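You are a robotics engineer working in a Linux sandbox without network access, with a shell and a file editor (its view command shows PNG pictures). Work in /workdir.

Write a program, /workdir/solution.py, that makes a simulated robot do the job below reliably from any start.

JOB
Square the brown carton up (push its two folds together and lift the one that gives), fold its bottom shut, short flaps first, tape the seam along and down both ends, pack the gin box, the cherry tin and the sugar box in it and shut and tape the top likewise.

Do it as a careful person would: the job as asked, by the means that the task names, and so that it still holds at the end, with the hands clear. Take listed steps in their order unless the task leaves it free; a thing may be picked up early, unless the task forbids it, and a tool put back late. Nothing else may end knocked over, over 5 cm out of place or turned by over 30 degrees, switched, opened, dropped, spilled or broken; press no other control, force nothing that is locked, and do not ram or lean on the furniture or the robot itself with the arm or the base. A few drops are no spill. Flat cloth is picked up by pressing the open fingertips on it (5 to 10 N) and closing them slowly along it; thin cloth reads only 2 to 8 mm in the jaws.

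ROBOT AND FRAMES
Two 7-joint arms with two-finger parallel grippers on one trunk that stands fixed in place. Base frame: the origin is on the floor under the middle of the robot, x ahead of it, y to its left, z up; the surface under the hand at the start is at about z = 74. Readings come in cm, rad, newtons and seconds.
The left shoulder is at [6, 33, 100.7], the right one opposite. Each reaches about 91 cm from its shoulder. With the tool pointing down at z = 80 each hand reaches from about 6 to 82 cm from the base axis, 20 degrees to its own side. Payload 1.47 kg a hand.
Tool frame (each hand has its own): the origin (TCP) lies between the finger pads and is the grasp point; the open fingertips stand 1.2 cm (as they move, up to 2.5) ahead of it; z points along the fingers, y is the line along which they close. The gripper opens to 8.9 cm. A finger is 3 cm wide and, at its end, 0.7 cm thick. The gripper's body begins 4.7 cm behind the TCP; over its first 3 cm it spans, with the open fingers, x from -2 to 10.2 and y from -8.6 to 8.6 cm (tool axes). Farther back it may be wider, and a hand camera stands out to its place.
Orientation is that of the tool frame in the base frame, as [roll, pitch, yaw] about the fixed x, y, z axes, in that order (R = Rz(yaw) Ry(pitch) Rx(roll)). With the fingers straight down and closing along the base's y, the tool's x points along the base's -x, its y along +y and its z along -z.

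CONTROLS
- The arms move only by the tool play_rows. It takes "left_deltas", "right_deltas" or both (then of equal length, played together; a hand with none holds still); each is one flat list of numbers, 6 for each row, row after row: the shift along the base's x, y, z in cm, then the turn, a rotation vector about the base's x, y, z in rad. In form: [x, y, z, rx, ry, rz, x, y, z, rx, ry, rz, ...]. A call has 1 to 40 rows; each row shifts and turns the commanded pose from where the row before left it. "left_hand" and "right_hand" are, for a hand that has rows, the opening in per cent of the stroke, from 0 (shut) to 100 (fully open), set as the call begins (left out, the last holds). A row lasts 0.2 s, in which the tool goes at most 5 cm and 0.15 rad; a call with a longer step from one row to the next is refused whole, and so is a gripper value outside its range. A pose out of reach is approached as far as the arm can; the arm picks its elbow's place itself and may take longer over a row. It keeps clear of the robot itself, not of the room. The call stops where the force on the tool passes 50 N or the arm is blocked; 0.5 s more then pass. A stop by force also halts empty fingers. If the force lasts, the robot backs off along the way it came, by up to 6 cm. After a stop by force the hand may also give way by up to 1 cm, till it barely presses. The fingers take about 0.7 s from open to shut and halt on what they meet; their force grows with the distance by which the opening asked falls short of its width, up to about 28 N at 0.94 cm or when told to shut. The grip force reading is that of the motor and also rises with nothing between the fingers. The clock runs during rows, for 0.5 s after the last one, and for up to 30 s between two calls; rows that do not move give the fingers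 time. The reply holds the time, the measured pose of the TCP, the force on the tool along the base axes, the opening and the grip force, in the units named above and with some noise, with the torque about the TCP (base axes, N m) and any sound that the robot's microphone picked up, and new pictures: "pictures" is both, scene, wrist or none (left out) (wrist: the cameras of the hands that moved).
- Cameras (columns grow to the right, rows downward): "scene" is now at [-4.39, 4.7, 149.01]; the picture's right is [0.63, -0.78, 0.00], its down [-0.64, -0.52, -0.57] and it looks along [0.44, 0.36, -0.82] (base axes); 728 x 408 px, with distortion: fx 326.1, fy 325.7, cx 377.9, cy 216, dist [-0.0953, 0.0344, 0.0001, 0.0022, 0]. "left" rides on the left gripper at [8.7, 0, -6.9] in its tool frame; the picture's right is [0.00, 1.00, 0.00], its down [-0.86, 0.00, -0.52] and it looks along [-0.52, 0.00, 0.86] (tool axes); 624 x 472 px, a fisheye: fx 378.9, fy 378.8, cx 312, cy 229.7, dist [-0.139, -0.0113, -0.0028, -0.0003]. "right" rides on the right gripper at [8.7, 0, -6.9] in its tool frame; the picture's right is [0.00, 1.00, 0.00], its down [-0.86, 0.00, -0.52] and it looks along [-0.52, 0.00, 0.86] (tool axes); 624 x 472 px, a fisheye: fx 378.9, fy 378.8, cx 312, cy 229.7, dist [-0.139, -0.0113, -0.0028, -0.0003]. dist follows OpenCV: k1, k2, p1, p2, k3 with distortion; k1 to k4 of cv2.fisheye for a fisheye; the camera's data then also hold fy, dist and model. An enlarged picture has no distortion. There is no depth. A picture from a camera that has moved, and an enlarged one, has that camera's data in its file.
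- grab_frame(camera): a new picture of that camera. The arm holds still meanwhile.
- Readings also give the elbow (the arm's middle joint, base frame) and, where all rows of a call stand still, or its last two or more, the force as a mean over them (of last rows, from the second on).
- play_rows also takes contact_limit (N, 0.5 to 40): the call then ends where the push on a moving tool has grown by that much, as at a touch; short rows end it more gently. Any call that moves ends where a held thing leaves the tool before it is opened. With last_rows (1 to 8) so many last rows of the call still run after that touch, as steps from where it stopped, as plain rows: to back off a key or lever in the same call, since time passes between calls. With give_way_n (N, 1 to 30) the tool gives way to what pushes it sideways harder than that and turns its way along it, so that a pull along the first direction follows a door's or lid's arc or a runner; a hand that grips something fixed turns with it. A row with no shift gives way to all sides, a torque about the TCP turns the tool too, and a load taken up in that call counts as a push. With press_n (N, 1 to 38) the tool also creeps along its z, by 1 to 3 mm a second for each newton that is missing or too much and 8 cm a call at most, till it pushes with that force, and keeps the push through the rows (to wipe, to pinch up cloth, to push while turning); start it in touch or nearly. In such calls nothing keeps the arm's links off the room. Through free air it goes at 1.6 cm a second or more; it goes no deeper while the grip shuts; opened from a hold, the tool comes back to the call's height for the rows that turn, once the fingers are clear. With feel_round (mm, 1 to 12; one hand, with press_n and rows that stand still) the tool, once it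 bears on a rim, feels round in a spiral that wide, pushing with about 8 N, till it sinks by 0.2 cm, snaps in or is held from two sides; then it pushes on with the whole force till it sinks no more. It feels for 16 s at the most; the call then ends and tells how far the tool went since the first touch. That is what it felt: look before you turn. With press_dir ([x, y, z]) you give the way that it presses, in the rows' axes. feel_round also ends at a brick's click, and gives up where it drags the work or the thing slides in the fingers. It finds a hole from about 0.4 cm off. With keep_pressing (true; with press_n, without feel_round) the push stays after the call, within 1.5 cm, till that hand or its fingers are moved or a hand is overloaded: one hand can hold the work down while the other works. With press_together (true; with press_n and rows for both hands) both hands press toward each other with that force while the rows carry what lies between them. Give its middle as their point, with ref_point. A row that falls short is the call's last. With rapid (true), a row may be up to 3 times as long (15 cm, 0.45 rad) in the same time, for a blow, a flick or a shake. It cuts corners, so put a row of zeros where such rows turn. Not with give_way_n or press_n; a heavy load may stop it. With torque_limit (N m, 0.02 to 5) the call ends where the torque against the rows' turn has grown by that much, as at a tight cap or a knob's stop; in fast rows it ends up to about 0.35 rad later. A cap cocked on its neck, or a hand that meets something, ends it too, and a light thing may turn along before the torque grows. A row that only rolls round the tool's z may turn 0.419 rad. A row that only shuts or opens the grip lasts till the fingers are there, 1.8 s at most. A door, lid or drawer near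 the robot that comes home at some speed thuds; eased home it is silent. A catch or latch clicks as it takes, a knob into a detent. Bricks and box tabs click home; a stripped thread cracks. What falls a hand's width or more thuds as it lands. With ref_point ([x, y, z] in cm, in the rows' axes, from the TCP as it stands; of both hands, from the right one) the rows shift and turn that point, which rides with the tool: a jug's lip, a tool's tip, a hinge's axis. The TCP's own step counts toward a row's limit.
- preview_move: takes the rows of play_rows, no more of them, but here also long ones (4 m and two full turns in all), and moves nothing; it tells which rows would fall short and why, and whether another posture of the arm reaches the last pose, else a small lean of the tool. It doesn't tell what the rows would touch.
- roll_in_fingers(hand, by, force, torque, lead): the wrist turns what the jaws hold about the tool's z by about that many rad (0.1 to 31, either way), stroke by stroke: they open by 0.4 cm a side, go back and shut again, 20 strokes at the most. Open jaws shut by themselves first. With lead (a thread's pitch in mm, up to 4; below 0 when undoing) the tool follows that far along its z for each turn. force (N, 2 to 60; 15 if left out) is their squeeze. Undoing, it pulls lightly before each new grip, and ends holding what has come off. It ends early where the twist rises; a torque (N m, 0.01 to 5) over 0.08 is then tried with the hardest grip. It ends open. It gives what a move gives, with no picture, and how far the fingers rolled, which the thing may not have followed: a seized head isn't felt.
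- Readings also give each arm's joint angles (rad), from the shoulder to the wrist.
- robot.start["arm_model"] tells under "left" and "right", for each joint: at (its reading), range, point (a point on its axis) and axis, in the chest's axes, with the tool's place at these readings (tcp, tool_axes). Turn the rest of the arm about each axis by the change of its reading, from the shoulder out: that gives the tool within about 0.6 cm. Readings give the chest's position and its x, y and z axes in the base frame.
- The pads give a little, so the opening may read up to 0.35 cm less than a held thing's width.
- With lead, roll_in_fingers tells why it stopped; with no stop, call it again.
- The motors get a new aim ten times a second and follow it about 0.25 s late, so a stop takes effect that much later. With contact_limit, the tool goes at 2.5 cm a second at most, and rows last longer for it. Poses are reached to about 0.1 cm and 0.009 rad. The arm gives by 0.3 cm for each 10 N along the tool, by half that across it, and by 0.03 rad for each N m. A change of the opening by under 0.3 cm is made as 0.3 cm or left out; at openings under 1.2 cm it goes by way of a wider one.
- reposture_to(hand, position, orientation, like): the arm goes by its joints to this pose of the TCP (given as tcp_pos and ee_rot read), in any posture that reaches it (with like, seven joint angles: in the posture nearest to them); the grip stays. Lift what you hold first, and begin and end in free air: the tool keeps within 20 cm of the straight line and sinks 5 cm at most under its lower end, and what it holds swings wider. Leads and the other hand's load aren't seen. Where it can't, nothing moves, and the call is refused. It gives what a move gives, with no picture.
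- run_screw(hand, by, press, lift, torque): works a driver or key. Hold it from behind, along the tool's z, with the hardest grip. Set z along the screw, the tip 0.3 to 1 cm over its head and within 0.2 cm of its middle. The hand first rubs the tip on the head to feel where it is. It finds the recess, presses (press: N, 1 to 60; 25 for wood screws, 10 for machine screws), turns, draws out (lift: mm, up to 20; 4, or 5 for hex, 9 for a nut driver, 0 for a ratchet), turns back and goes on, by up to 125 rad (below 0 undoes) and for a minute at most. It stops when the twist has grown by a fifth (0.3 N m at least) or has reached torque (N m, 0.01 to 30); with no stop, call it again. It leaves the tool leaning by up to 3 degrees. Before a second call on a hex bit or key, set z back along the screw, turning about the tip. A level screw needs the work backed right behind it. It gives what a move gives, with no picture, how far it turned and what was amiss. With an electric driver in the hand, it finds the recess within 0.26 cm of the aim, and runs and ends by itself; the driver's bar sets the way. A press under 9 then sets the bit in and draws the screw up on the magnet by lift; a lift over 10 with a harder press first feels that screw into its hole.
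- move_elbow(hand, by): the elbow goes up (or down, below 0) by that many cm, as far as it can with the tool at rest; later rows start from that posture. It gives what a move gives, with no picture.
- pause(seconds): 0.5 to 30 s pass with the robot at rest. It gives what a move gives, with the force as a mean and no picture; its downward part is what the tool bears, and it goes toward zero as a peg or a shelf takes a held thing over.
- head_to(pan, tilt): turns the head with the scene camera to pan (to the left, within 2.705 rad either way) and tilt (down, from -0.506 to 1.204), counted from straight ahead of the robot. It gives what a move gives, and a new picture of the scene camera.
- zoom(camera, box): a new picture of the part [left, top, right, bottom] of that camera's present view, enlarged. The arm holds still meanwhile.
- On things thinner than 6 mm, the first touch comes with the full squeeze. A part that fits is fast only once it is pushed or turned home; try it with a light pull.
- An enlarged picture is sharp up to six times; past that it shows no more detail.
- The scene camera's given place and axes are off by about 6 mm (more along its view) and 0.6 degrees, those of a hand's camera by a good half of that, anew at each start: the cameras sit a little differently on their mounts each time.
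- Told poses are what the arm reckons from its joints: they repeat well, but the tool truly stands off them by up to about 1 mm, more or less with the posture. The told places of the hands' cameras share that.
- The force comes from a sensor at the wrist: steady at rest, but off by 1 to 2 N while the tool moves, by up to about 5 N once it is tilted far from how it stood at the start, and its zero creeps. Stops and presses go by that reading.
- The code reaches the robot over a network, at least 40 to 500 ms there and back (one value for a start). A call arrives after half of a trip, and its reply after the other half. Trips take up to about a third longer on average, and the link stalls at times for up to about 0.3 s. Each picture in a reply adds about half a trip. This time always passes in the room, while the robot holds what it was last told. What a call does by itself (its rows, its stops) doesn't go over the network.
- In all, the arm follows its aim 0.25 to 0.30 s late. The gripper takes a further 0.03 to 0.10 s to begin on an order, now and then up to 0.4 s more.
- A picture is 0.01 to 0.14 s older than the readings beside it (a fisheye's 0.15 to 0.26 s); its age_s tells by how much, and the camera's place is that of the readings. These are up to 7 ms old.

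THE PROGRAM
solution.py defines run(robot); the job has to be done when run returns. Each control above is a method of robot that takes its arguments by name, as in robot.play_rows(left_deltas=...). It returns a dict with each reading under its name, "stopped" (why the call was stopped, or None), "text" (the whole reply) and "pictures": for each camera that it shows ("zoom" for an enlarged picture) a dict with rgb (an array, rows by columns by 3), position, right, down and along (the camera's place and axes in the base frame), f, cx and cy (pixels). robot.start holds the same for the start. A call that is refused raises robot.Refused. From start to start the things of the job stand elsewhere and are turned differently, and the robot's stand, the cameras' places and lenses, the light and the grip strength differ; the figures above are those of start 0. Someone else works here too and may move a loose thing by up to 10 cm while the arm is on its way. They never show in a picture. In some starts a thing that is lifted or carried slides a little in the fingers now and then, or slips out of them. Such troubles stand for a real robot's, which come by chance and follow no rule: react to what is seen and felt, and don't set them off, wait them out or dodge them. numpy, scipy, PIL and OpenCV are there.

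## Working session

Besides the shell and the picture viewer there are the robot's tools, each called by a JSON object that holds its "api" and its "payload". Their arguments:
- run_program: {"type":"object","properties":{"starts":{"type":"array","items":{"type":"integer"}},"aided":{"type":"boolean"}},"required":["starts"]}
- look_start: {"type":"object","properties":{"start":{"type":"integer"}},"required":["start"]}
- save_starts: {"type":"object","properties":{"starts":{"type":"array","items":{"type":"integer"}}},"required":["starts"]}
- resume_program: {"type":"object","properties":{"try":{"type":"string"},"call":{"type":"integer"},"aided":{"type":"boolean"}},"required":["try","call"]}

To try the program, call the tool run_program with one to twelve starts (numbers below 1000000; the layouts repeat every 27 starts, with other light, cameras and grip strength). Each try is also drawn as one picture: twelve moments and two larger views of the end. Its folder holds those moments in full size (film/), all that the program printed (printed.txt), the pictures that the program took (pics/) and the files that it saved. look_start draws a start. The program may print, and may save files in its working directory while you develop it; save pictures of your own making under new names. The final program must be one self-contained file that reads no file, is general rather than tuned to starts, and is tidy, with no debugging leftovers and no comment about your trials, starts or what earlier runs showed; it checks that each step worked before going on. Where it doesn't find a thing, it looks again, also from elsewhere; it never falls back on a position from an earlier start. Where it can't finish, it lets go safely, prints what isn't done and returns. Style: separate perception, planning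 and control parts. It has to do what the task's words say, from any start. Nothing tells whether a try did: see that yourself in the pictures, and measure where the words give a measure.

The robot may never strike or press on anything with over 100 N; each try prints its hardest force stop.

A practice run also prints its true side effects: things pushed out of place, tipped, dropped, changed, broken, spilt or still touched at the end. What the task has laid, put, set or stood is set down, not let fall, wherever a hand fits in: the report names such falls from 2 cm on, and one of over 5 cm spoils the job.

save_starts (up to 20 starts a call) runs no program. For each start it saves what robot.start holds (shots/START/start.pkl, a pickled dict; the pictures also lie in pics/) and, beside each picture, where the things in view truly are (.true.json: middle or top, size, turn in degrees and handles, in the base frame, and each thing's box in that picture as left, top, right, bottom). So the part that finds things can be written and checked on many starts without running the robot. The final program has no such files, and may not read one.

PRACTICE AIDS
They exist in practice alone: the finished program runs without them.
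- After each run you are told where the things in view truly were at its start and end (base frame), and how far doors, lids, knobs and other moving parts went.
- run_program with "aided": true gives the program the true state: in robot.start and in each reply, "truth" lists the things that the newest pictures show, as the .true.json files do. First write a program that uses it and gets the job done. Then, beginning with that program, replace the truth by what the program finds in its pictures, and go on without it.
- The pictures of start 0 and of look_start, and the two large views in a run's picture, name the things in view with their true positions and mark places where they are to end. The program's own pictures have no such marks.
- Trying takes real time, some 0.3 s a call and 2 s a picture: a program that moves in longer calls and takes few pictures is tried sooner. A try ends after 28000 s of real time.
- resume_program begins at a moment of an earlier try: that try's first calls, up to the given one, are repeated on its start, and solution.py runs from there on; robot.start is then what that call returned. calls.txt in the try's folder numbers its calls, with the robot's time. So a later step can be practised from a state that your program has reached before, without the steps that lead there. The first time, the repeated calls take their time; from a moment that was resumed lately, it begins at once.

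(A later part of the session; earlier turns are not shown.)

{"api": "run_program", "payload": {"starts": [15,18,2,17], "aided": true}}

```text
start 15: the program ran to its end; ended at 92 s after 37 calls; force stops 0; side effects: kit taper is still touched; picture: runs/075_start15/film.png
truly, at the start (base frame, cm): gin box middle [72.2, 42.8, 75.7], turned 170.0 degrees; brown carton inside top [62.0, 18.3, 82.3], turned -109.0 degrees; cherry tin middle [59.4, 36.4, 76.0], turned 153.0 degrees; sugar box middle [58.4, 45.0, 75.7], turned -3.0 degrees; brown carton back bottom flap middle [52.3, 4.7, 75.1], turned to 0.0 degrees (shut 90.0, open 0.0); brown carton right bottom flap middle [51.4, 0.8, 74.5], turned to -0.0 degrees (shut 90.0, open 0.0); brown carton back wall middle [61.0, 1.7, 75.1], turned to 178.0 degrees (shut 90.0, open 0.0); brown carton back top flap middle [69.6, -1.3, 75.1], turned to 0.0 degrees (shut 90.0, open 0.0); brown carton front bottom flap middle [57.6, 19.8, 74.2], turned to 0.0 degrees (shut 90.0, open 0.0); brown carton left bottom flap middle [59.3, 23.5, 74.8], turned to 0.0 degrees (shut 90.0, open 0.0); brown carton left wall middle [67.6, 20.6, 74.8], turned to 2.0 degrees (shut 90.0, open 0.0); brown carton front top flap middle [74.9, 13.8, 74.2], turned to 0.0 degrees (shut 90.0, open 0.0)
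truly, at the end (base frame, cm): gin box middle [72.2, 42.8, 75.7], turned 170.0 degrees; brown carton inside top [62.0, 18.3, 82.3], turned -109.0 degrees; cherry tin middle [59.4, 36.4, 76.0], turned 153.0 degrees; sugar box middle [58.4, 45.0, 75.7], turned -3.0 degrees; red tape gun middle [69.3, -28.0, 89.2], turned 6.0 degrees; bar caddy middle [77.4, -46.5, 76.9], turned -90.0 degrees; brown carton right top flap middle [67.9, -5.0, 74.5], turned to -0.0 degrees (shut 90.0, open 0.0); brown carton back top flap middle [69.6, -1.3, 75.1], turned to 0.0 degrees (shut 90.0, open 0.0); brown carton right wall middle [59.6, -2.1, 74.5], turned to 2.0 degrees (shut 90.0, open 0.0); brown carton back wall middle [61.0, 1.7, 75.1], turned to 178.0 degrees (shut 90.0, open 0.0); brown carton right bottom flap middle [51.4, 0.8, 74.5], turned to -0.0 degrees (shut 90.0, open 0.0); brown carton back bottom flap middle [52.3, 4.7, 75.1], turned to 0.0 degrees (shut 90.0, open 0.0)
truly, parts that move: brown carton back bottom flap turns from 90 (shut) to 0 (open) degrees: 0 at the start, 0 to 0 on the way, 0 at the end; brown carton right bottom flap turns from 90 (shut) to 0 (open) degrees: -0 at the start, -0 to -0 on the way, -0 at the end; brown carton back wall turns from 90 (shut) to 0 (open) degrees: 178 at the start, 178 to 178 on the way, 178 at the end; brown carton back top flap turns from 90 (shut) to 0 (open) degrees: 0 at the start, 0 to 0 on the way, 0 at the end; brown carton front bottom flap turns from 90 (shut) to 0 (open) degrees: 0 at the start, 0 to 0 on the way, 0 at the end; brown carton left bottom flap turns from 90 (shut) to 0 (open) degrees: 0 at the start, 0 to 0 on the way, 0 at the end; brown carton left wall turns from 90 (shut) to 0 (open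) degrees: 2 at the start, 2 to 2 on the way, 2 at the end; brown carton front top flap turns from 90 (shut) to 0 (open) degrees: 0 at the start, 0 to 0 on the way, 0 at the end
The gun has to swing [ 2.4  -0.68 -1.66  1.2  -0.7   1.81 -2.6 ]
FAILED exp
END after 0 survey call 37 real 128

start 18: the program ran to its end; ended at 81 s after 37 calls; force stops 0; side effects: kit taper is still touched; picture: runs/075_start18/film.png
truly, at the start (base frame, cm): brown carton middle [37.8, 24.4, 74.2], turned -92.0 degrees; gin box middle [58.6, 54.4, 75.7], turned 1.0 degrees; brown carton inside top [33.4, 24.6, 82.3], turned -92.0 degrees; cherry tin middle [39.1, 51.5, 76.0], turned -19.0 degrees; sugar box middle [28.7, 46.4, 75.7], turned 6.0 degrees; brown carton left bottom flap middle [29.3, 28.8, 74.8], turned to 0.0 degrees (shut 90.0, open 0.0); brown carton left wall middle [38.0, 28.4, 74.8], turned to 2.0 degrees (shut 90.0, open 0.0); brown carton left top flap middle [46.7, 28.0, 74.8], turned to 0.0 degrees (shut 90.0, open 0.0); brown carton front bottom flap middle [28.7, 24.8, 74.2], turned to 0.0 degrees (shut 90.0, open 0.0); brown carton back wall middle [37.2, 8.4, 75.1], turned to 178.0 degrees (shut 90.0, open 0.0); brown carton back top flap middle [46.3, 8.0, 75.1], turned to 0.0 degrees (shut 90.0, open 0.0); brown carton back bottom flap middle [28.0, 8.8, 75.1], turned to 0.0 degrees (shut 90.0, open 0.0); brown carton front top flap middle [46.9, 24.0, 74.2], turned to 0.0 degrees (shut 90.0, open 0.0); red tape gun middle [47.4, -10.4, 76.9], turned -19.0 degrees; leaflet middle [75.3, 16.8, 87.3], turned -89.0 degrees
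truly, at the end (base frame, cm): gin box middle [58.6, 54.4, 75.7], turned 1.0 degrees; brown carton inside top [33.4, 24.6, 82.3], turned -92.0 degrees; cherry tin middle [39.1, 51.5, 76.0], turned -19.0 degrees; sugar box middle [28.7, 46.4, 75.7], turned 6.0 degrees; red tape gun middle [53.7, -15.6, 89.2], turned 151.0 degrees; bar caddy middle [47.4, -36.5, 76.9], turned -90.0 degrees; brown carton back top flap middle [46.3, 8.0, 75.1], turned to 0.0 degrees (shut 90.0, open 0.0); brown carton back wall middle [37.2, 8.4, 75.1], turned to 178.0 degrees (shut 90.0, open 0.0); brown carton left bottom flap middle [29.3, 28.8, 74.8], turned to 0.0 degrees (shut 90.0, open 0.0); leaflet middle [75.3, 16.8, 87.3], turned -89.0 degrees; brown carton front bottom flap middle [28.7, 24.8, 74.2], turned to 0.0 degrees (shut 90.0, open 0.0); brown carton left wall middle [38.0, 28.4, 74.8], turned to 2.0 degrees (shut 90.0, open 0.0)
truly, parts that move: brown carton left bottom flap turns from 90 (shut) to 0 (open) degrees: 0 at the start, 0 to 0 on the way, 0 at the end; brown carton left wall turns from 90 (shut) to 0 (open) degrees: 2 at the start, 2 to 2 on the way, 2 at the end; brown carton left top flap turns from 90 (shut) to 0 (open) degrees: 0 at the start, 0 to 0 on the way, 0 at the end; brown carton front bottom flap turns from 90 (shut) to 0 (open) degrees: 0 at the start, 0 to 0 on the way, 0 at the end; brown carton back wall turns from 90 (shut) to 0 (open) degrees: 178 at the start, 178 to 178 on the way, 178 at the end; brown carton back top flap turns from 90 (shut) to 0 (open) degrees: 0 at the start, 0 to 0 on the way, 0 at the end; brown carton back bottom flap turns from 90 (shut) to 0 (open) degrees: 0 at the start, 0 to 0 on the way, 0 at the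 end; brown carton front top flap turns from 90 (shut) to 0 (open) degrees: 0 at the start, 0 to 0 on the way, 0 at the end
FAILED exp
END after 0 survey call 37 real 115

start 2: the program ran to its end; ended at 93 s after 36 calls; force stops 0; side effects: kit taper is still touched; picture: runs/075_start2/film.png
truly, at the start (base frame, cm): brown carton middle [56.7, 10.7, 74.2], turned -97.0 degrees; gin box middle [69.2, 39.9, 75.7], turned 172.0 degrees; brown carton inside top [52.3, 11.2, 82.3], turned -97.0 degrees; cherry tin middle [54.4, 35.3, 76.0], turned 61.0 degrees; sugar box middle [44.2, 34.0, 75.7], turned -68.0 degrees; brown carton back bottom flap middle [45.6, -4.0, 75.1], turned to 0.0 degrees (shut 90.0, open 0.0); brown carton back wall middle [54.7, -5.2, 75.1], turned to 178.0 degrees (shut 90.0, open 0.0); brown carton back top flap middle [63.7, -6.4, 75.1], turned to 0.0 degrees (shut 90.0, open 0.0); brown carton front bottom flap middle [47.6, 11.8, 74.2], turned to 0.0 degrees (shut 90.0, open 0.0); brown carton left bottom flap middle [48.5, 15.7, 74.8], turned to 0.0 degrees (shut 90.0, open 0.0); brown carton left wall middle [57.2, 14.6, 74.8], turned to 2.0 degrees (shut 90.0, open 0.0); red tape gun middle [61.3, -26.1, 76.9], turned 5.0 degrees; brown carton front top flap middle [65.7, 9.5, 74.2], turned to 0.0 degrees (shut 90.0, open 0.0); brown carton left top flap middle [65.9, 13.5, 74.8], turned to 0.0 degrees (shut 90.0, open 0.0)
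truly, at the end (base frame, cm): gin box middle [69.2, 39.9, 75.7], turned 172.0 degrees; brown carton inside top [52.3, 11.2, 82.3], turned -97.0 degrees; cherry tin middle [54.4, 35.3, 76.0], turned 61.0 degrees; sugar box middle [44.2, 34.0, 75.7], turned -68.0 degrees; red tape gun middle [70.3, -28.3, 89.3], turned 15.0 degrees; brown carton back top flap middle [63.7, -6.4, 75.1], turned to 0.0 degrees (shut 90.0, open 0.0); bar caddy middle [67.4, -51.5, 76.9], turned -90.0 degrees; brown carton back wall middle [54.7, -5.2, 75.1], turned to 178.0 degrees (shut 90.0, open 0.0); brown carton right bottom flap middle [45.5, -8.1, 74.5], turned to -0.0 degrees (shut 90.0, open 0.0); brown carton back bottom flap middle [45.6, -4.0, 75.1], turned to 0.0 degrees (shut 90.0, open 0.0)
truly, parts that move: brown carton back bottom flap turns from 90 (shut) to 0 (open) degrees: 0 at the start, 0 to 0 on the way, 0 at the end; brown carton back wall turns from 90 (shut) to 0 (open) degrees: 178 at the start, 178 to 178 on the way, 178 at the end; brown carton back top flap turns from 90 (shut) to 0 (open) degrees: 0 at the start, 0 to 0 on the way, 0 at the end; brown carton front bottom flap turns from 90 (shut) to 0 (open) degrees: 0 at the start, 0 to 0 on the way, 0 at the end; brown carton left bottom flap turns from 90 (shut) to 0 (open) degrees: 0 at the start, 0 to 0 on the way, 0 at the end; brown carton left wall turns from 90 (shut) to 0 (open) degrees: 2 at the start, 2 to 2 on the way, 2 at the end; brown carton front top flap turns from 90 (shut) to 0 (open) degrees: 0 at the start, 0 to 0 on the way, 0 at the end; brown carton left top flap turns from 90 (shut) to 0 (open) degrees: 0 at the start, 0 to 0 on the way, 0 at the end
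The gun has to swing [ 1.75 -0.67 -1.13  1.7  -0.6   1.74 -2.63]
FAILED exp
END after 0 survey call 36 real 126

start 17: the program ran to its end; ended at 475 s after 261 calls; force stops 0; side effects: kit taper is still touched; picture: runs/075_start17/film.png
truly, at the start (base frame, cm): brown carton middle [50.8, 13.4, 74.2], turned -75.0 degrees; gin box middle [72.8, 44.0, 75.7], turned -76.0 degrees; brown carton inside top [46.5, 12.3, 82.3], turned -75.0 degrees; cherry tin middle [44.6, 40.4, 76.0], turned 12.0 degrees; sugar box middle [44.5, 32.6, 75.7], turned -3.0 degrees; brown carton back bottom flap middle [46.1, -4.4, 75.1], turned to 0.0 degrees (shut 90.0, open 0.0); brown carton front bottom flap middle [41.9, 11.0, 74.2], turned to 0.0 degrees (shut 90.0, open 0.0); brown carton back wall middle [54.9, -2.0, 75.1], turned to 178.0 degrees (shut 90.0, open 0.0); brown carton left bottom flap middle [41.3, 15.0, 74.8], turned to 0.0 degrees (shut 90.0, open 0.0); brown carton left wall middle [49.7, 17.3, 74.8], turned to 2.0 degrees (shut 90.0, open 0.0); brown carton back top flap middle [63.8, 0.4, 75.1], turned to 0.0 degrees (shut 90.0, open 0.0); brown carton front top flap middle [59.6, 15.8, 74.2], turned to 0.0 degrees (shut 90.0, open 0.0); brown carton left top flap middle [58.2, 19.6, 74.8], turned to 0.0 degrees (shut 90.0, open 0.0); red tape gun middle [58.6, -20.3, 76.9], turned 3.0 degrees
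truly, at the end (base frame, cm): gin box middle [72.8, 44.0, 75.7], turned -76.0 degrees; brown carton inside top [46.4, 12.3, 82.4], turned -75.0 degrees; cherry tin middle [44.6, 40.4, 76.0], turned 12.0 degrees; sugar box middle [44.5, 32.6, 75.7], turned -3.0 degrees; red tape gun middle [43.6, -20.9, 108.2], turned 3.0 degrees
truly, parts that move: brown carton back bottom flap turns from 90 (shut) to 0 (open) degrees: 0 at the start, 0 to 0.1 on the way, 0.1 at the end; brown carton front bottom flap turns from 90 (shut) to 0 (open) degrees: 0 at the start, 0 to 0 on the way, -0 at the end; brown carton back wall turns from 90 (shut) to 0 (open) degrees: 178 at the start, 178 to 178 on the way, 178 at the end; brown carton left bottom flap turns from 90 (shut) to 0 (open) degrees: 0 at the start, 0 to 0.1 on the way, 0.1 at the end; brown carton left wall turns from 90 (shut) to 0 (open) degrees: 2 at the start, 2 to 2 on the way, 2 at the end; brown carton back top flap turns from 90 (shut) to 0 (open) degrees: 0 at the start, 0 to 0.4 on the way, 0.4 at the end; brown carton front top flap turns from 90 (shut) to 0 (open) degrees: 0 at the start, 0 to 0 on the way, 0 at the end; brown carton left top flap turns from 90 (shut) to 0 (open) degrees: 0 at the start, 0 to 0.1 on the way, 0.1 at the end
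The gun has to swing [ 1.81 -0.67 -1.06  1.76 -0.58  1.73 -2.45]
The posture was refused right [ 0.04 -0.94 -0.01  2.18 -0.01  1.9  -0.24] [-1.05 -0.44  1.3   2.95 -0.39 -0.51  0.76]
The gun has to swing [ 1.68 -0.84 -0.81  1.97 -0.58  1.78 -2.24]
The posture was refused right [ 0.63 -0.76 -0.4   2.98 -0.93  0.47  0.96] [-1.05 -0.44  1.3   2.95 -0.39 -0.51  0.76]
The gun has to swing [ 1.72 -0.7  -0.93  2.    2.65 -0.5  -1.1 ]
The posture was refused right [ 1.72 -0.7  -0.93  2.    2.65 -0.5  -1.1 ] [ 1.05 -0.48 -0.6   2.28  0.81 -0.2  -0.04]
The posture was refused right [ 1.15 -0.44 -0.64  1.99  2.   -0.2  -1.23] [ 0.38 -0.26 -0.26  2.55 -1.03  0.11  1.03]
SOUND 129 heard: thud
Beginning a step anew: there is no getting at the handle of the tape gun.
TRUE MOVE 152 red tape gun [58.7 -2.3 80.3] [59.2 -3.1 80.8] -78.0 90
TRUE MOVE 164 red tape gun [60.2 -4.6 81.3] [60.3 -5.8 81.9] -97.0 91
TRUE MOVE 168 red tape gun [60.4 -5.8 81.9] [62.9 -5.8 79.6] -140.0 92
Beginning a step anew: the tape gun has not toppled.
TRUE MOVE 194 red tape gun [64. -7. 80.] [64.6 -7.8 80.1] -129.0 120
TRUE MOVE 197 red tape gun [64.6 -7.8 80.1] [65.2 -8.6 79.9] -129.0 130
TRUE MOVE 202 red tape gun [65.3 -8.7 79.9] [65.9 -9.6 79.5] -130.0 144
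TRUE MOVE 204 red tape gun [65.9 -9.7 79.4] [ 65.9 -12.8  77.1] -146.0 169
Beginning a step anew: something is in the way of a hand.
Beginning a step anew: there was nothing to press on.
The gun has to swing [-1.33 -0.78  0.64  1.7  -2.31 -1.59  2.56]
The posture was refused right [-1.33 -0.78  0.64  1.7  -2.31 -1.59  2.56] [-0.96 -0.06  1.02  1.43 -1.49  0.1   1.54]
Beginning a step anew: a move was refused: it found no way there; nothing moved.
The gun has to swing [-1.33 -0.78  0.64  1.7  -2.31 -1.59  2.56]
The posture was refused right [-1.33 -0.78  0.64  1.7  -2.31 -1.59  2.56] [-0.96 -0.06  1.02  1.43 -1.49  0.1   1.54]
Beginning a step anew: a move was refused: it found no way there; nothing moved.
The gun has to swing [-1.33 -0.78  0.64  1.7  -2.31 -1.59  2.56]
The posture was refused right [-1.33 -0.78  0.64  1.7  -2.31 -1.59  2.56] [-0.96 -0.06  1.02  1.43 -1.49  0.1   1.54]
FAILED exp
END after 0 survey call 261 real 748
```

```bash
cd /workdir; for s in 15 18 2 17; do echo "--- $s"; sed -n '/== flip/,$p' runs/075_start$s/log.txt | grep -v "repo\|^choose\|^STOP\|^at t" | sed 's/| l \[[^|]*|/|/' | cut -c1-200; done
```

```text
--- 15
== flip
hoist (66.8 -26.3 -0.8)
hoisted t 72.6 | r [59.98, -26.25, 111.99] F[0.1, -0.2, -4.3] w2.2
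  gun ([64.8, -24.6, 99.1], -1.0, 67, [[61.2, -26.2, 107.7]])
lay out (50.8 -26.3 -0.8)
The gun has to swing [ 2.4  -0.68 -1.66  1.2  -0.7   1.81 -2.6 ]
slanted t 82.7 | r [73.99, -26.53, 106.56] F[-0.2, 0.1, -4.1] w2.2
  gun ([74.2, -28.2, 92.8], 158.0, 89, [[74.5, -26.5, 102.1]])
stood t 87.3 | r [73.94, -26.51, 103.13] F[0.3, 0.1, -1.8] w2.2
Traceback (most recent call last):
  File "solution.py", line 2465, in EXP
    print('== flip'); job.hoist_gun(UPTURNED); job.lay_gun_out(); job.park(); snap(job)
                                               ~~~~~~~~~~~~~~~^^
  File "solution.py", line 2003, in lay_gun_out
    hands.ease(plan['lay'], 15)
    ~~~~~~~~~~^^^^^^^^^^^^^^^^^
  File "solution.py", line 1419, in ease
    raise Trouble('something is in the way of a hand')
<run_path>.Trouble: something is in the way of a hand

FAILED exp
END after 0 survey call 37 real 128
--- 18
== flip
hoist (38.1 -9.1 -18.5)
hoisted t 63.5 | r [34.95, -8.09, 111.98] F[0.2, 0.5, -3.6] w2.18
  gun ([43.0, -9.0, 100.2], -19.0, 52, [[37.0, -8.8, 107.6]])
lay out (38.1 -9.1 -18.5)
slanted t 73.7 | r [60.04, -16.52, 106.6] F[0.1, 0.3, -4.0] w2.18
  gun ([56.7, -17.2, 92.8], 161.0, 74, [[59.6, -16.4, 101.8]])
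stood t 77.9 | r [60.02, -16.54, 102.93] F[0.0, 0.5, -2.4] w2.18
Traceback (most recent call last):
  File "solution.py", line 2465, in EXP
    print('== flip'); job.hoist_gun(UPTURNED); job.lay_gun_out(); job.park(); snap(job)
                                               ~~~~~~~~~~~~~~~^^
  File "solution.py", line 2003, in lay_gun_out
    hands.ease(plan['lay'], 15)
    ~~~~~~~~~~^^^^^^^^^^^^^^^^^
  File "solution.py", line 1419, in ease
    raise Trouble('something is in the way of a hand')
<run_path>.Trouble: something is in the way of a hand

FAILED exp
END after 0 survey call 37 real 115
--- 2
== flip
hoist (52.4 -28.5 5.7)
hoisted t 74.5 | r [49.14, -28.89, 112.04] F[0.0, -0.2, -4.2] w2.21
  gun ([54.5, -26.8, 99.1], 4.0, 65, [[50.7, -28.8, 107.5]])
lay out (52.4 -28.5 5.7)
The gun has to swing [ 1.75 -0.67 -1.13  1.7  -0.6   1.74 -2.63]
slanted t 83.3 | r [75.42, -26.27, 106.55] F[0.1, 0.0, -3.8] w2.21
  gun ([75.2, -28.1, 92.6], -179.0, 86, [[75.6, -26.3, 101.9]])
stood t 88.0 | r [75.42, -26.34, 103.37] F[0.2, 0.1, -1.9] w2.21
Traceback (most recent call last):
  File "solution.py", line 2465, in EXP
    print('== flip'); job.hoist_gun(UPTURNED); job.lay_gun_out(); job.park(); snap(job)
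                                               ~~~~~~~~~~~~~~~^^
  File "solution.py", line 2003, in lay_gun_out
    hands.ease(plan['lay'], 15)
    ~~~~~~~~~~^^^^^^^^^^^^^^^^^
  File "solution.py", line 1419, in ease
    raise Trouble('something is in the way of a hand')
<run_path>.Trouble: something is in the way of a hand

FAILED exp
END after 0 survey call 36 real 126
--- 17
== flip
hoist (49.6 -22.6 3.7)
hoisted t 63.7 | r [46.46, -22.91, 112.09] F[-0.1, 0.3, -4.0] w2.21
  gun ([49.9, -21.0, 98.3], 2.0, 74, [[47.4, -22.8, 107.3]])
lay out (41.6 -22.6 3.7)
The gun has to swing [ 1.81 -0.67 -1.06  1.76 -0.58  1.73 -2.45]
slanted t 70.6 | r [64.71, -21.1, 106.55] F[0.0, 0.5, -3.9] w2.21
  gun ([66.6, -22.7, 92.4], 6.0, 95, [[65.5, -21.0, 101.7]])
stood t 74.3 | r [64.74, -21.09, 103.54] F[0.4, 0.6, -2.2] w2.21
lying t 89.1 | r [38.61, -22.81, 83.41] F[-0.7, 0.3, -0.5] w2.21
  gun ([51.8, -23.6, 79.3], 4.0, 169, [[42.5, -22.5, 81.0]])
laid t 98.1 | r [37.81, -22.85, 78.67] F[-0.6, 1.2, 2.0] w2.21
  gun ([51.1, -23.6, 76.7], 4.0, 176, [[41.6, -22.5, 76.1]])
  gun None
== rescue
The posture was refused right [ 0.04 -0.94 -0.01  2.18 -0.01  1.9  -0.24] [-1.05 -0.44  1.3   2.95 -0.39 -0.51  0.76]
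sight tape gun (41.6 -22.6 3.7) (36.9 -25.7 44.2) 0.03 0.12
find tape gun (42.3 -22.4 1.3) 0.75 upturned 
hoist (42.3 -22.4 1.3)
hoisted t 137.4 | r [39.02, -22.54, 112.07] F[0.3, 0.4, -4.0] w2.21
  gun ([41.3, -24.1, 98.1], 4.0, 104, [[39.0, -22.5, 107.2]])
lay out (41.6 -22.6 3.7)
The gun has to swing [ 1.68 -0.84 -0.81  1.97 -0.58  1.78 -2.24]
slanted t 144.2 | r [64.74, -21.18, 106.49] F[-0.3, 0.3, -4.5] w2.21
  gun ([67.7, -19.2, 92.7], 4.0, 83, [[66.6, -21.0, 102.0]])
stood t 148.2 | r [64.69, -21.19, 103.16] F[0.0, 0.3, -2.4] w2.21
lying t 163.6 | r [39.04, -22.8, 83.04] F[-0.9, 0.6, -0.4] w2.21
  gun ([52.2, -20.3, 79.6], 3.0, 11, [[43.1, -22.5, 81.5]])
laid t 175.2 | r [38.23, -22.86, 77.93] F[-1.0, -0.9, 2.3] w2.21
  gun ([51.4, -20.2, 77.0], 4.0, 1, [[42.2, -22.6, 76.9]])
The posture was refused right [ 0.63 -0.76 -0.4   2.98 -0.93  0.47  0.96] [-1.05 -0.44  1.3   2.95 -0.39 -0.51  0.76]
sight tape gun (41.6 -22.6 3.7) (42.6 -22.7 4.2) 0.9 0.03
sight tape gun (42.6 -22.7 4.2) (42.6 -22.7 4.3) 0.9 0.03
sight tape gun (42.6 -22.7 4.3) (42.7 -22.7 4.4) 0.9 0.04
gripped t 201.6 | r [46.98, -22.34, 76.94] F[0.3, -0.8, 0.3] w2.21
The gun has to swing [ 1.72 -0.7  -0.93  2.    2.65 -0.5  -1.1 ]
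The posture was refused right [ 1.72 -0.7  -0.93  2.    2.65 -0.5  -1.1 ] [ 1.05 -0.48 -0.6   2.28  0.81 -0.2  -0.04]
The posture was refused right [ 1.15 -0.44 -0.64  1.99  2.   -0.2  -1.23] [ 0.38 -0.26 -0.26  2.55 -1.03  0.11  1.03]
  slip h [-0.07  0.15 -0.  ] about v -1.4 about w 0.0
laid t 225.6 | r [54.0, -22.24, 76.96] F[0.7, 0.5, -1.8] w2.21
sight tape gun (49.6 -22.6 3.7) (50.1 -22.6 3.6) 0.9 0.04
  gun ([58.9, -20.2, 76.9], 3.0, 0, [[49.7, -22.4, 76.9]])
== hoist and drop
hoist (50.1 -22.6 3.6)
hoisted t 249.9 | r [46.92, -22.9, 112.01] F[0.0, 0.4, -4.3] w2.21
  gun ([50.0, -21.0, 98.2], 2.0, 76, [[47.9, -22.8, 107.3]])
SOUND 129 heard: thud
  gun ([58.2, -1.7, 80.1], -64.0, 90, [[54.1, 6.7, 78.6]])
== rescue
sight tape gun (50.1 -22.6 3.6) (50.4 -12.2 10.4) 0.24 0.0
find tape gun (56.0 6.2 -52.4) 0.59 upturned 
Beginning a step anew: there is no getting at the handle of the tape gun.
Traceback (most recent call last):
  File "solution.py", line 2038, in set_gun_right
    self.hoist_gun(stance)
    ~~~~~~~~~~~~~~^^^^^^^^
  File "solution.py", line 1977, in hoist_gun
    raise Trouble('there is no getting at the handle of the tape gun')
<run_path>.Trouble: there is no getting at the handle of the tape gun

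TROUBLE t 259.3 | r [22.96, -33.06, 115.96] F[0.0, 0.6, -0.1] w5.48
  # TROUBLE  | None
sight tape gun (56.0 6.2 -52.4) (53.1 5.9 -64.4) 0.0 1.0
find tape gun (56.0 6.2 -52.8) 0.58 upturned 
shove (56.0 6.2 -52.8) [-0.98 -8.95  0.  ] (25, 0)
  gun None
drag t 278.9 | r [63.79, -6.81, 87.08] F[2.7, 1.6, 5.8] w0.0
TRUE MOVE 152 red tape gun [58.7 -2.3 80.3] [59.2 -3.1 80.8] -78.0 90
drag t 281.6 | r [63.64, -8.72, 86.82] F[2.7, 0.2, 5.1] w0.0
drag t 285.1 | r [63.3, -10.47, 86.42] F[1.6, -0.5, 3.7] w0.0
drag t 288.7 | r [63.05, -12.15, 85.95] F[1.0, 0.7, 2.5] w0.0
TRUE MOVE 164 red tape gun [60.2 -4.6 81.3] [60.3 -5.8 81.9] -97.0 91
drag t 292.2 | r [62.77, -14.06, 85.44] F[1.0, 0.2, 2.0] w0.0
shoved t 292.2 | r [62.77, -14.06, 85.44] F[1.0, 0.2, 2.0] w0.0
  gun ([60.3, -5.8, 81.9], -97.0, 91, [[61.4, 2.9, 85.5]])
TRUE MOVE 168 red tape gun [60.4 -5.8 81.9] [62.9 -5.8 79.6] -140.0 92
find tape gun (70.6 -0.0 -119.4) 0.52 upturned 
find tape gun (70.1 -0.9 -141.1) 0.59  on side
Beginning a step anew: the tape gun has not toppled.
Traceback (most recent call last):
  File "solution.py", line 1730, in sight
    self.set_gun_right(shape)
    ~~~~~~~~~~~~~~~~~~^^^^^^^
  File "solution.py", line 2036, in set_gun_right
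    raise Trouble('the tape gun has not toppled')
<run_path>.Trouble: the tape gun has not toppled

TROUBLE t 311.6 | r [55.0, 6.25, 107.56] F[0.0, 0.5, 0.2] w8.84
  # TROUBLE bW=178 lW=2 | None
sight tape gun (70.1 -0.9 -141.1) (67.2 -1.4 -153.1) 0.0 1.0
find tape gun (70.7 0.1 -119.6) 0.52 upturned 
find tape gun (70.1 -0.9 -140.8) 0.63  on side
shove (70.1 -0.9 -140.8) [ 5.68 -6.98  0.  ] (8, 0)
  gun ([62.9, -5.8, 79.6], -140.0, 92, [[70.0, 0.1, 77.5]])
drag t 343.3 | r [61.18, -10.67, 87.97] F[-2.4, 0.8, 9.2] w0.0
drag t 344.4 | r [62.44, -12.1, 88.03] F[0.1, 0.7, 8.2] w0.0
TRUE MOVE 194 red tape gun [64. -7. 80.] [64.6 -7.8 80.1] -129.0 120
drag t 345.4 | r [63.56, -13.55, 87.8] F[1.5, 0.6, 4.8] w0.0
TRUE MOVE 197 red tape gun [64.6 -7.8 80.1] [65.2 -8.6 79.9] -129.0 130
drag t 348.1 | r [64.62, -15.04, 87.24] F[0.3, -0.5, 1.7] w0.0
TRUE MOVE 202 red tape gun [65.3 -8.7 79.9] [65.9 -9.6 79.5] -130.0 144
drag t 352.6 | r [65.72, -16.37, 86.51] F[0.4, -0.4, -0.2] w0.0
shoved t 352.6 | r [65.72, -16.37, 86.51] F[0.4, -0.4, -0.2] w0.0
  gun ([65.9, -9.7, 79.4], -130.0, 144, [[73.0, -3.6, 77.7]])
TRUE MOVE 204 red tape gun [65.9 -9.7 79.4] [ 65.9 -12.8  77.1] -146.0 169
find tape gun (74.9 -8.3 -138.0) 0.67 upturned 
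hoist (74.9 -8.3 -138.0)
  close 213 right leaf ball 20 -9.2 [ 0.22  0.92  0.17  1.44  0.47  0.26 -0.87]
hoisted t 389.8 | r [60.13, -6.03, 112.15] F[0.2, 0.5, -3.6] w2.21
  gun ([54.4, -9.1, 97.8], -136.0, 117, [[58.7, -7.4, 106.1]])
lay out (41.6 -22.6 3.7)
slanted t 394.8 | r [64.79, -21.12, 106.57] F[-0.2, 1.0, -4.1] w2.21
  gun ([64.9, -19.6, 90.9], -158.0, 93, [[65.4, -21.1, 100.3]])
stood t 397.4 | r [64.74, -21.13, 104.97] F[0.1, 0.9, -2.2] w2.21
Beginning a step anew: something is in the way of a hand.
Traceback (most recent call last):
  File "solution.py", line 2003, in lay_gun_out
    hands.ease(plan['lay'], 15)
    ~~~~~~~~~~^^^^^^^^^^^^^^^^^
  File "solution.py", line 1419, in ease
    raise Trouble('something is in the way of a hand')
<run_path>.Trouble: something is in the way of a hand

TROUBLE t 401.8 | r [56.47, -21.42, 104.36] F[-0.3, 1.1, -0.7] w2.21
  # TROUBLE bW=178 | None
lay out (41.6 -22.6 3.7)
slanted t 416.5 | r [64.93, -21.13, 106.58] F[0.0, 1.0, -4.4] w2.21
  gun ([66.1, -19.3, 91.0], -5.0, 88, [[65.9, -21.0, 100.4]])
stood t 419.1 | r [64.92, -21.08, 104.93] F[-0.2, 1.1, -2.2] w2.21
lying t 434.7 | r [37.17, -22.92, 83.69] F[-1.4, 1.2, -0.3] w2.21
  gun ([51.5, -20.4, 79.7], 3.0, 12, [[42.5, -22.6, 81.6]])
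Beginning a step anew: there was nothing to press on.
Traceback (most recent call last):
  File "solution.py", line 2045, in set_gun_down
    hands.press(['right'], -Z, 4, 2 + gap(hands.aim['right'], down['right'][-1])[0], zero)
    ~~~~~~~~~~~^^^^^^^^^^^^^^^^^^^^^^^^^^^^^^^^^^^^^^^^^^^^^^^^^^^^^^^^^^^^^^^^^^^^^^^^^^^
  File "solution.py", line 1450, in press
    raise Trouble('there was nothing to press on')
<run_path>.Trouble: there was nothing to press on

TROUBLE t 450.2 | r [36.82, -22.93, 79.51] F[-0.4, 1.2, -0.3] w2.21
  # TROUBLE bW=178 lW=2 | None
lay out (41.6 -22.6 3.7)
The gun has to swing [-1.33 -0.78  0.64  1.7  -2.31 -1.59  2.56]
The posture was refused right [-1.33 -0.78  0.64  1.7  -2.31 -1.59  2.56] [-0.96 -0.06  1.02  1.43 -1.49  0.1   1.54]
Beginning a step anew: a move was refused: it found no way there; nothing moved.
Traceback (most recent call last):
Refused: it found no way there; nothing moved

During handling of the above exception, another exception occurred:

Traceback (most recent call last):
  File "solution.py", line 1363, in call
    raise Trouble(f'a move was refused: {refusal}')
<run_path>.Trouble: a move was refused: it found no way there; nothing moved

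During handling of the above exception, another exception occurred:

Traceback (most recent call last):
Refused: it found no way there; nothing moved

During handling of the above exception, another exception occurred:

Traceback (most recent call last):
  File "solution.py", line 1363, in call
    raise Trouble(f'a move was refused: {refusal}')
<run_path>.Trouble: a move was refused: it found no way there; nothing moved

TROUBLE t 468.9 | r [36.81, -22.98, 122.3] F[0.3, 1.2, -4.0] w2.21
  # TROUBLE  | None
lay out (41.6 -22.6 3.7)
The gun has to swing [-1.33 -0.78  0.64  1.7  -2.31 -1.59  2.56]
The posture was refused right [-1.33 -0.78  0.64  1.7  -2.31 -1.59  2.56] [-0.96 -0.06  1.02  1.43 -1.49  0.1   1.54]
Beginning a step anew: a move was refused: it found no way there; nothing moved.
Traceback (most recent call last):
Refused: it found no way there; nothing moved

During handling of the above exception, another exception occurred:

Traceback (most recent call last):
  File "solution.py", line 1363, in call
    raise Trouble(f'a move was refused: {refusal}')
<run_path>.Trouble: a move was refused: it found no way there; nothing moved

During handling of the above exception, another exception occurred:

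Traceback (most recent call last):
Refused: it found no way there; nothing moved

During handling of the above exception, another exception occurred:

Traceback (most recent call last):
  File "solution.py", line 1363, in call
    raise Trouble(f'a move was refused: {refusal}')
<run_path>.Trouble: a move was refused: it found no way there; nothing moved

TROUBLE t 471.5 | r [36.8, -22.97, 122.28] F[0.3, 1.1, -3.9] w2.21
  # TROUBLE  | None
lay out (41.6 -22.6 3.7)
The gun has to swing [-1.33 -0.78  0.64  1.7  -2.31 -1.59  2.56]
The posture was refused right [-1.33 -0.78  0.64  1.7  -2.31 -1.59  2.56] [-0.96 -0.06  1.02  1.43 -1.49  0.1   1.54]
Traceback (most recent call last):
  File "solution.py", line 2408, in g
    s.n+=1; before=s.job.hands.reply; s.last=r=f(**kw)
                                               ~^^^^^^
Refused: it found no way there; nothing moved

During handling of the above exception, another exception occurred:

Traceback (most recent call last):
  File "solution.py", line 1363, in call
    raise Trouble(f'a move was refused: {refusal}')
<run_path>.Trouble: a move was refused: it found no way there; nothing moved

During handling of the above exception, another exception occurred:

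Traceback (most recent call last):
  File "solution.py", line 2408, in g
    s.n+=1; before=s.job.hands.reply; s.last=r=f(**kw)
                                               ~^^^^^^
Refused: it found no way there; nothing moved

During handling of the above exception, another exception occurred:

Traceback (most recent call last):
  File "solution.py", line 1497, in swing
  File "solution.py", line 1363, in call
    raise Trouble(f'a move was refused: {refusal}')
<run_path>.Trouble: a move was refused: it found no way there; nothing moved

FAILED exp
END after 0 survey call 261 real 748
```

```bash
cd /workdir; grep "The posture was refused" runs/06[6-9]*/log.txt runs/07[0-3]*/log.txt | sed 's/log.txt:The posture was refused//; s/runs\///' | awk '!s[$0]++' | cut -c1-150; echo; grep -h "The gun has to swing" runs/069*/log.txt runs/07[0-2]*/log.txt | wc -l; sed -n '/== flip/,$p' runs/075_start17/log.txt | grep "repo\|^swing\|^choose\|^preview" | cut -c1-170 | head -40
```

```text
067_start31/ right [-0.53  0.12  0.87  1.97  2.61 -0.37 -2.59] [ 0.39 -0.45  0.03  2.53  1.52  0.48  0.34]
067_start32/ left [-1.58 -0.54  1.62  1.8   0.19  1.46 -1.26] [ 0.6   0.15  0.04  1.8  -0.42  1.1  -1.71]
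067_start33/ right [ 0.04 -0.94 -0.02  2.18 -0.01  1.9  -0.24] [ 1.73  0.95 -0.92  1.06 -0.24  1.79 -0.35]
067_start33/ right [ 0.04 -0.94 -0.02  2.18 -0.01  1.9  -0.24] [ 1.74  0.94 -0.92  1.07 -0.25  1.78 -0.35]
067_start33/ right [ 0.17 -0.16  0.02  1.65  0.    1.65 -0.08] [ 1.64  0.92 -0.77  1.01 -0.34  1.82 -0.31]
067_start33/ right [ 0.04 -0.94 -0.02  2.18 -0.01  1.9  -0.24] [ 1.74  0.94 -0.92  1.07 -0.25  1.77 -0.35]
069_start43/ right [ 1.3  -1.18 -0.36  2.13 -0.4   2.13  0.68] [ 0.07  0.15  0.18  2.32 -1.81  0.31  2.1 ]
069_start45/ right [ 2.33 -1.25 -1.05  2.13  1.75 -0.76 -0.61] [ 0.99 -0.35 -0.15  2.51 -1.04  0.92  1.8 ]
069_start45/ right [ 2.33 -1.24 -1.05  2.13  1.76 -0.76 -0.62] [ 0.99 -0.35 -0.15  2.51 -1.04  0.92  1.8 ]
069_start49/ right [-0.5  -0.97  0.19  2.17  0.16  1.93 -0.6 ] [ 0.88  0.12 -0.05  1.86  0.01  1.16  2.43]
070_start58/ right [-0.68  0.13  1.04  1.98  2.53 -0.38 -2.5 ] [ 1.09 -0.58 -0.54  2.58  1.22  0.14  0.49]
070_start59/ left [-1.57 -0.54  1.61  1.81  0.19  1.46 -1.26] [ 0.78  0.22 -0.16  1.62  0.02  1.69 -0.03]
071_start14/ right [ 0.04 -0.94 -0.01  2.18 -0.01  1.9  -0.24] [ 0.25 -0.45 -0.37  3.02 -0.59 -0.23  0.22]
071_start14/ right [ 1.47 -0.53 -0.92  2.25  2.09 -0.65 -2.25] [ 0.38  0.46 -0.87  1.66  1.23  1.76  0.07]
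071_start25/ right [-0.03 -0.94  0.01  2.18  0.01  1.9  -0.28] [-0.21  0.11  0.26  2.26 -1.63  0.11  1.7 ]
072_start63/ left [-1.97 -0.57  1.72  1.68  0.58  1.4  -0.7 ] [ 0.54  0.19 -0.02  1.7   0.    1.26 -0.32]
072_start72/ right [ 2.19 -0.96 -1.16  2.07  2.15 -0.5  -0.87] [ 0.81 -0.34  0.02  2.51 -0.98  0.88  1.77]

5
choose [6.37]
  repo 25 right [ 0.03 -0.94 -0.01  2.18 -0.01  1.9  -0.24] -> [ 1.48 -0.97 -0.96  2.52 -1.13  1.14 -2.12] off 0.05 max 1.88 dt 7.8 clear 11.7 []
choose [1.89 2.52 3.4 ]
  repo 32 right [ 1.81 -0.67 -1.06  1.76 -0.58  1.73 -2.45] -> [ 0.8   0.4  -0.83  1.2   0.3   1.65 -0.02] off 0.04 max 2.42 dt 4.5 clear 12.3 []
  repo 49 right [ 0.64 -0.79 -0.4   3.   -0.94  0.49  0.96] -> [ 0.04 -0.94 -0.01  2.18 -0.01  1.9  -0.24] off 0.00 max 1.41 dt 2.6 clear 12.1 []
  repo 52 right [ 0.04 -0.94 -0.01  2.18 -0.01  1.9  -0.24] -> [ 0.53 -0.03  0.03  2.92  0.67 -0.58 -0.21] off -1.00 max 2.48 dt 4.5 clear 7.7 []
  repo 55 right [ 0.53 -0.03  0.03  2.92  0.67 -0.58 -0.21] -> [ 0.05 -0.94 -0.02  2.18 -0.02  1.9  -0.23] off 0.02 max 2.48 dt 3.9 clear 7.6 []
choose [6.86]
  repo 57 right [ 0.05 -0.94 -0.02  2.18 -0.02  1.9  -0.23] -> [ 1.43 -1.17 -0.76  2.69 -1.09  1.32 -1.98] off 0.06 max 1.76 dt 3.6 clear 11.3 []
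choose [1.89 2.52 3.4 ]
  repo 64 right [ 1.68 -0.84 -0.81  1.97 -0.58  1.78 -2.24] -> [ 0.82  0.4  -0.84  1.21  0.29  1.65 -0.02] off 0.04 max 2.22 dt 4.2 clear 12.1 []
  repo 85 right [ 0.63 -0.76 -0.4   2.98 -0.93  0.47  0.96] -> [ 0.49 -0.03  0.07  2.92  0.67 -0.57 -0.22] off -1.00 max 1.60 dt 3.5 clear 6.1 []
  repo 89 right [ 0.49 -0.03  0.07  2.92  0.67 -0.57 -0.22] -> [ 0.47 -0.01  0.05  2.9   0.61 -0.56 -0.21] off 0.36 max 0.05 dt 2.3 clear 11.3 []
  repo 107 right [ 1.72 -0.7  -0.93  2.    2.65 -0.5  -1.1 ] -> [ 1.15 -0.44 -0.64  1.99  2.   -0.2  -1.23] off -1.00 max 0.65 dt 2.1 clear 3.3 []
  repo 109 right [ 1.15 -0.44 -0.64  1.99  2.   -0.2  -1.23] -> [ 1.62 -0.17 -1.06  2.26  1.96 -0.5  -1.74] off -1.00 max 0.51 dt 2.2 clear 10.9 []
choose [5.49]
  repo 121 right [ 1.16  0.19 -0.83  2.71  0.21 -0.46  0.11] -> [ 1.05 -0.62 -0.7   2.56 -0.77  0.78  0.78] off 0.06 max 1.24 dt 2.9 clear 5.4 []
  repo 133 right [ 0.89  0.48 -1.02  1.17  0.41  1.7  -0.08] -> [ 0.04 -0.94 -0.02  2.18 -0.01  1.9  -0.24] off 0.00 max 1.42 dt 2.9 clear 13.5 []
choose [-21.68]
choose [8.19]
  repo 141 right [ 0.04 -0.94 -0.02  2.18 -0.01  1.9  -0.24] -> [ 0.36  0.44 -0.05  1.47  0.49  1.14  1.7 ] off 0.01 max 1.94 dt 4.2 clear 0.3 []
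  repo 169 right [ 0.23  0.34 -0.08  1.48  0.48  1.28  1.59] -> [ 0.04 -0.94 -0.01  2.18 -0.01  1.9  -0.24] off 0.00 max 1.83 dt 2.9 clear 9.3 []
  repo 171 right [ 0.04 -0.94 -0.01  2.18 -0.01  1.9  -0.24] -> [ 0.65  0.66  0.04  0.79 -0.03  1.69 -0.88] off 0.04 max 1.60 dt 3.5 clear 7.5 []
  repo 177 right [ 0.65  0.66  0.04  0.79 -0.03  1.69 -0.88] -> [ 0.04 -0.94 -0.02  2.18 -0.01  1.9  -0.23] off 0.01 max 1.60 dt 2.7 clear 7.6 []
  repo 180 right [ 0.04 -0.94 -0.02  2.18 -0.01  1.9  -0.23] -> [ 0.61  0.42 -0.05  1.17  0.02  1.56 -1.  ] off 0.01 max 1.36 dt 3.3 clear 7.5 []
choose [7.57]
  repo 184 right [ 0.61  0.42 -0.05  1.18  0.02  1.55 -1.  ] -> [ 1.44 -0.18 -0.9   2.13 -0.03  1.05  2.13] off 0.04 max 3.13 dt 5.4 clear 2.3 []
  repo 207 right [ 0.72  0.62 -0.82  1.17  0.58  1.52  1.55] -> [ 0.04 -0.94 -0.02  2.18 -0.01  1.9  -0.24] off 0.01 max 1.79 dt 2.9 clear 11.8 []
choose [-99.   -99.     1.31   1.65]
  repo 209 right [ 0.04 -0.94 -0.02  2.18 -0.01  1.9  -0.24] -> [ 0.29  0.63  0.02  1.35  0.39  0.64 -0.68] off 0.02 max 1.56 dt 4.2 clear 4.6 []
choose [1.89 2.52 3.4 ]
choose [1.89 2.52 3.4 ]
choose [1.89 2.52 3.4 ]
  File "solution.py", line 1478, in reposture
    self.call('reposture_to', like=posture.tolist(), **goal)
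  File "solution.py", line 1481, in reposture
    self.call('reposture_to', **goal)
choose [1.89 2.52 3.4 ]
  File "solution.py", line 1478, in reposture
    self.call('reposture_to', like=posture.tolist(), **goal)
```

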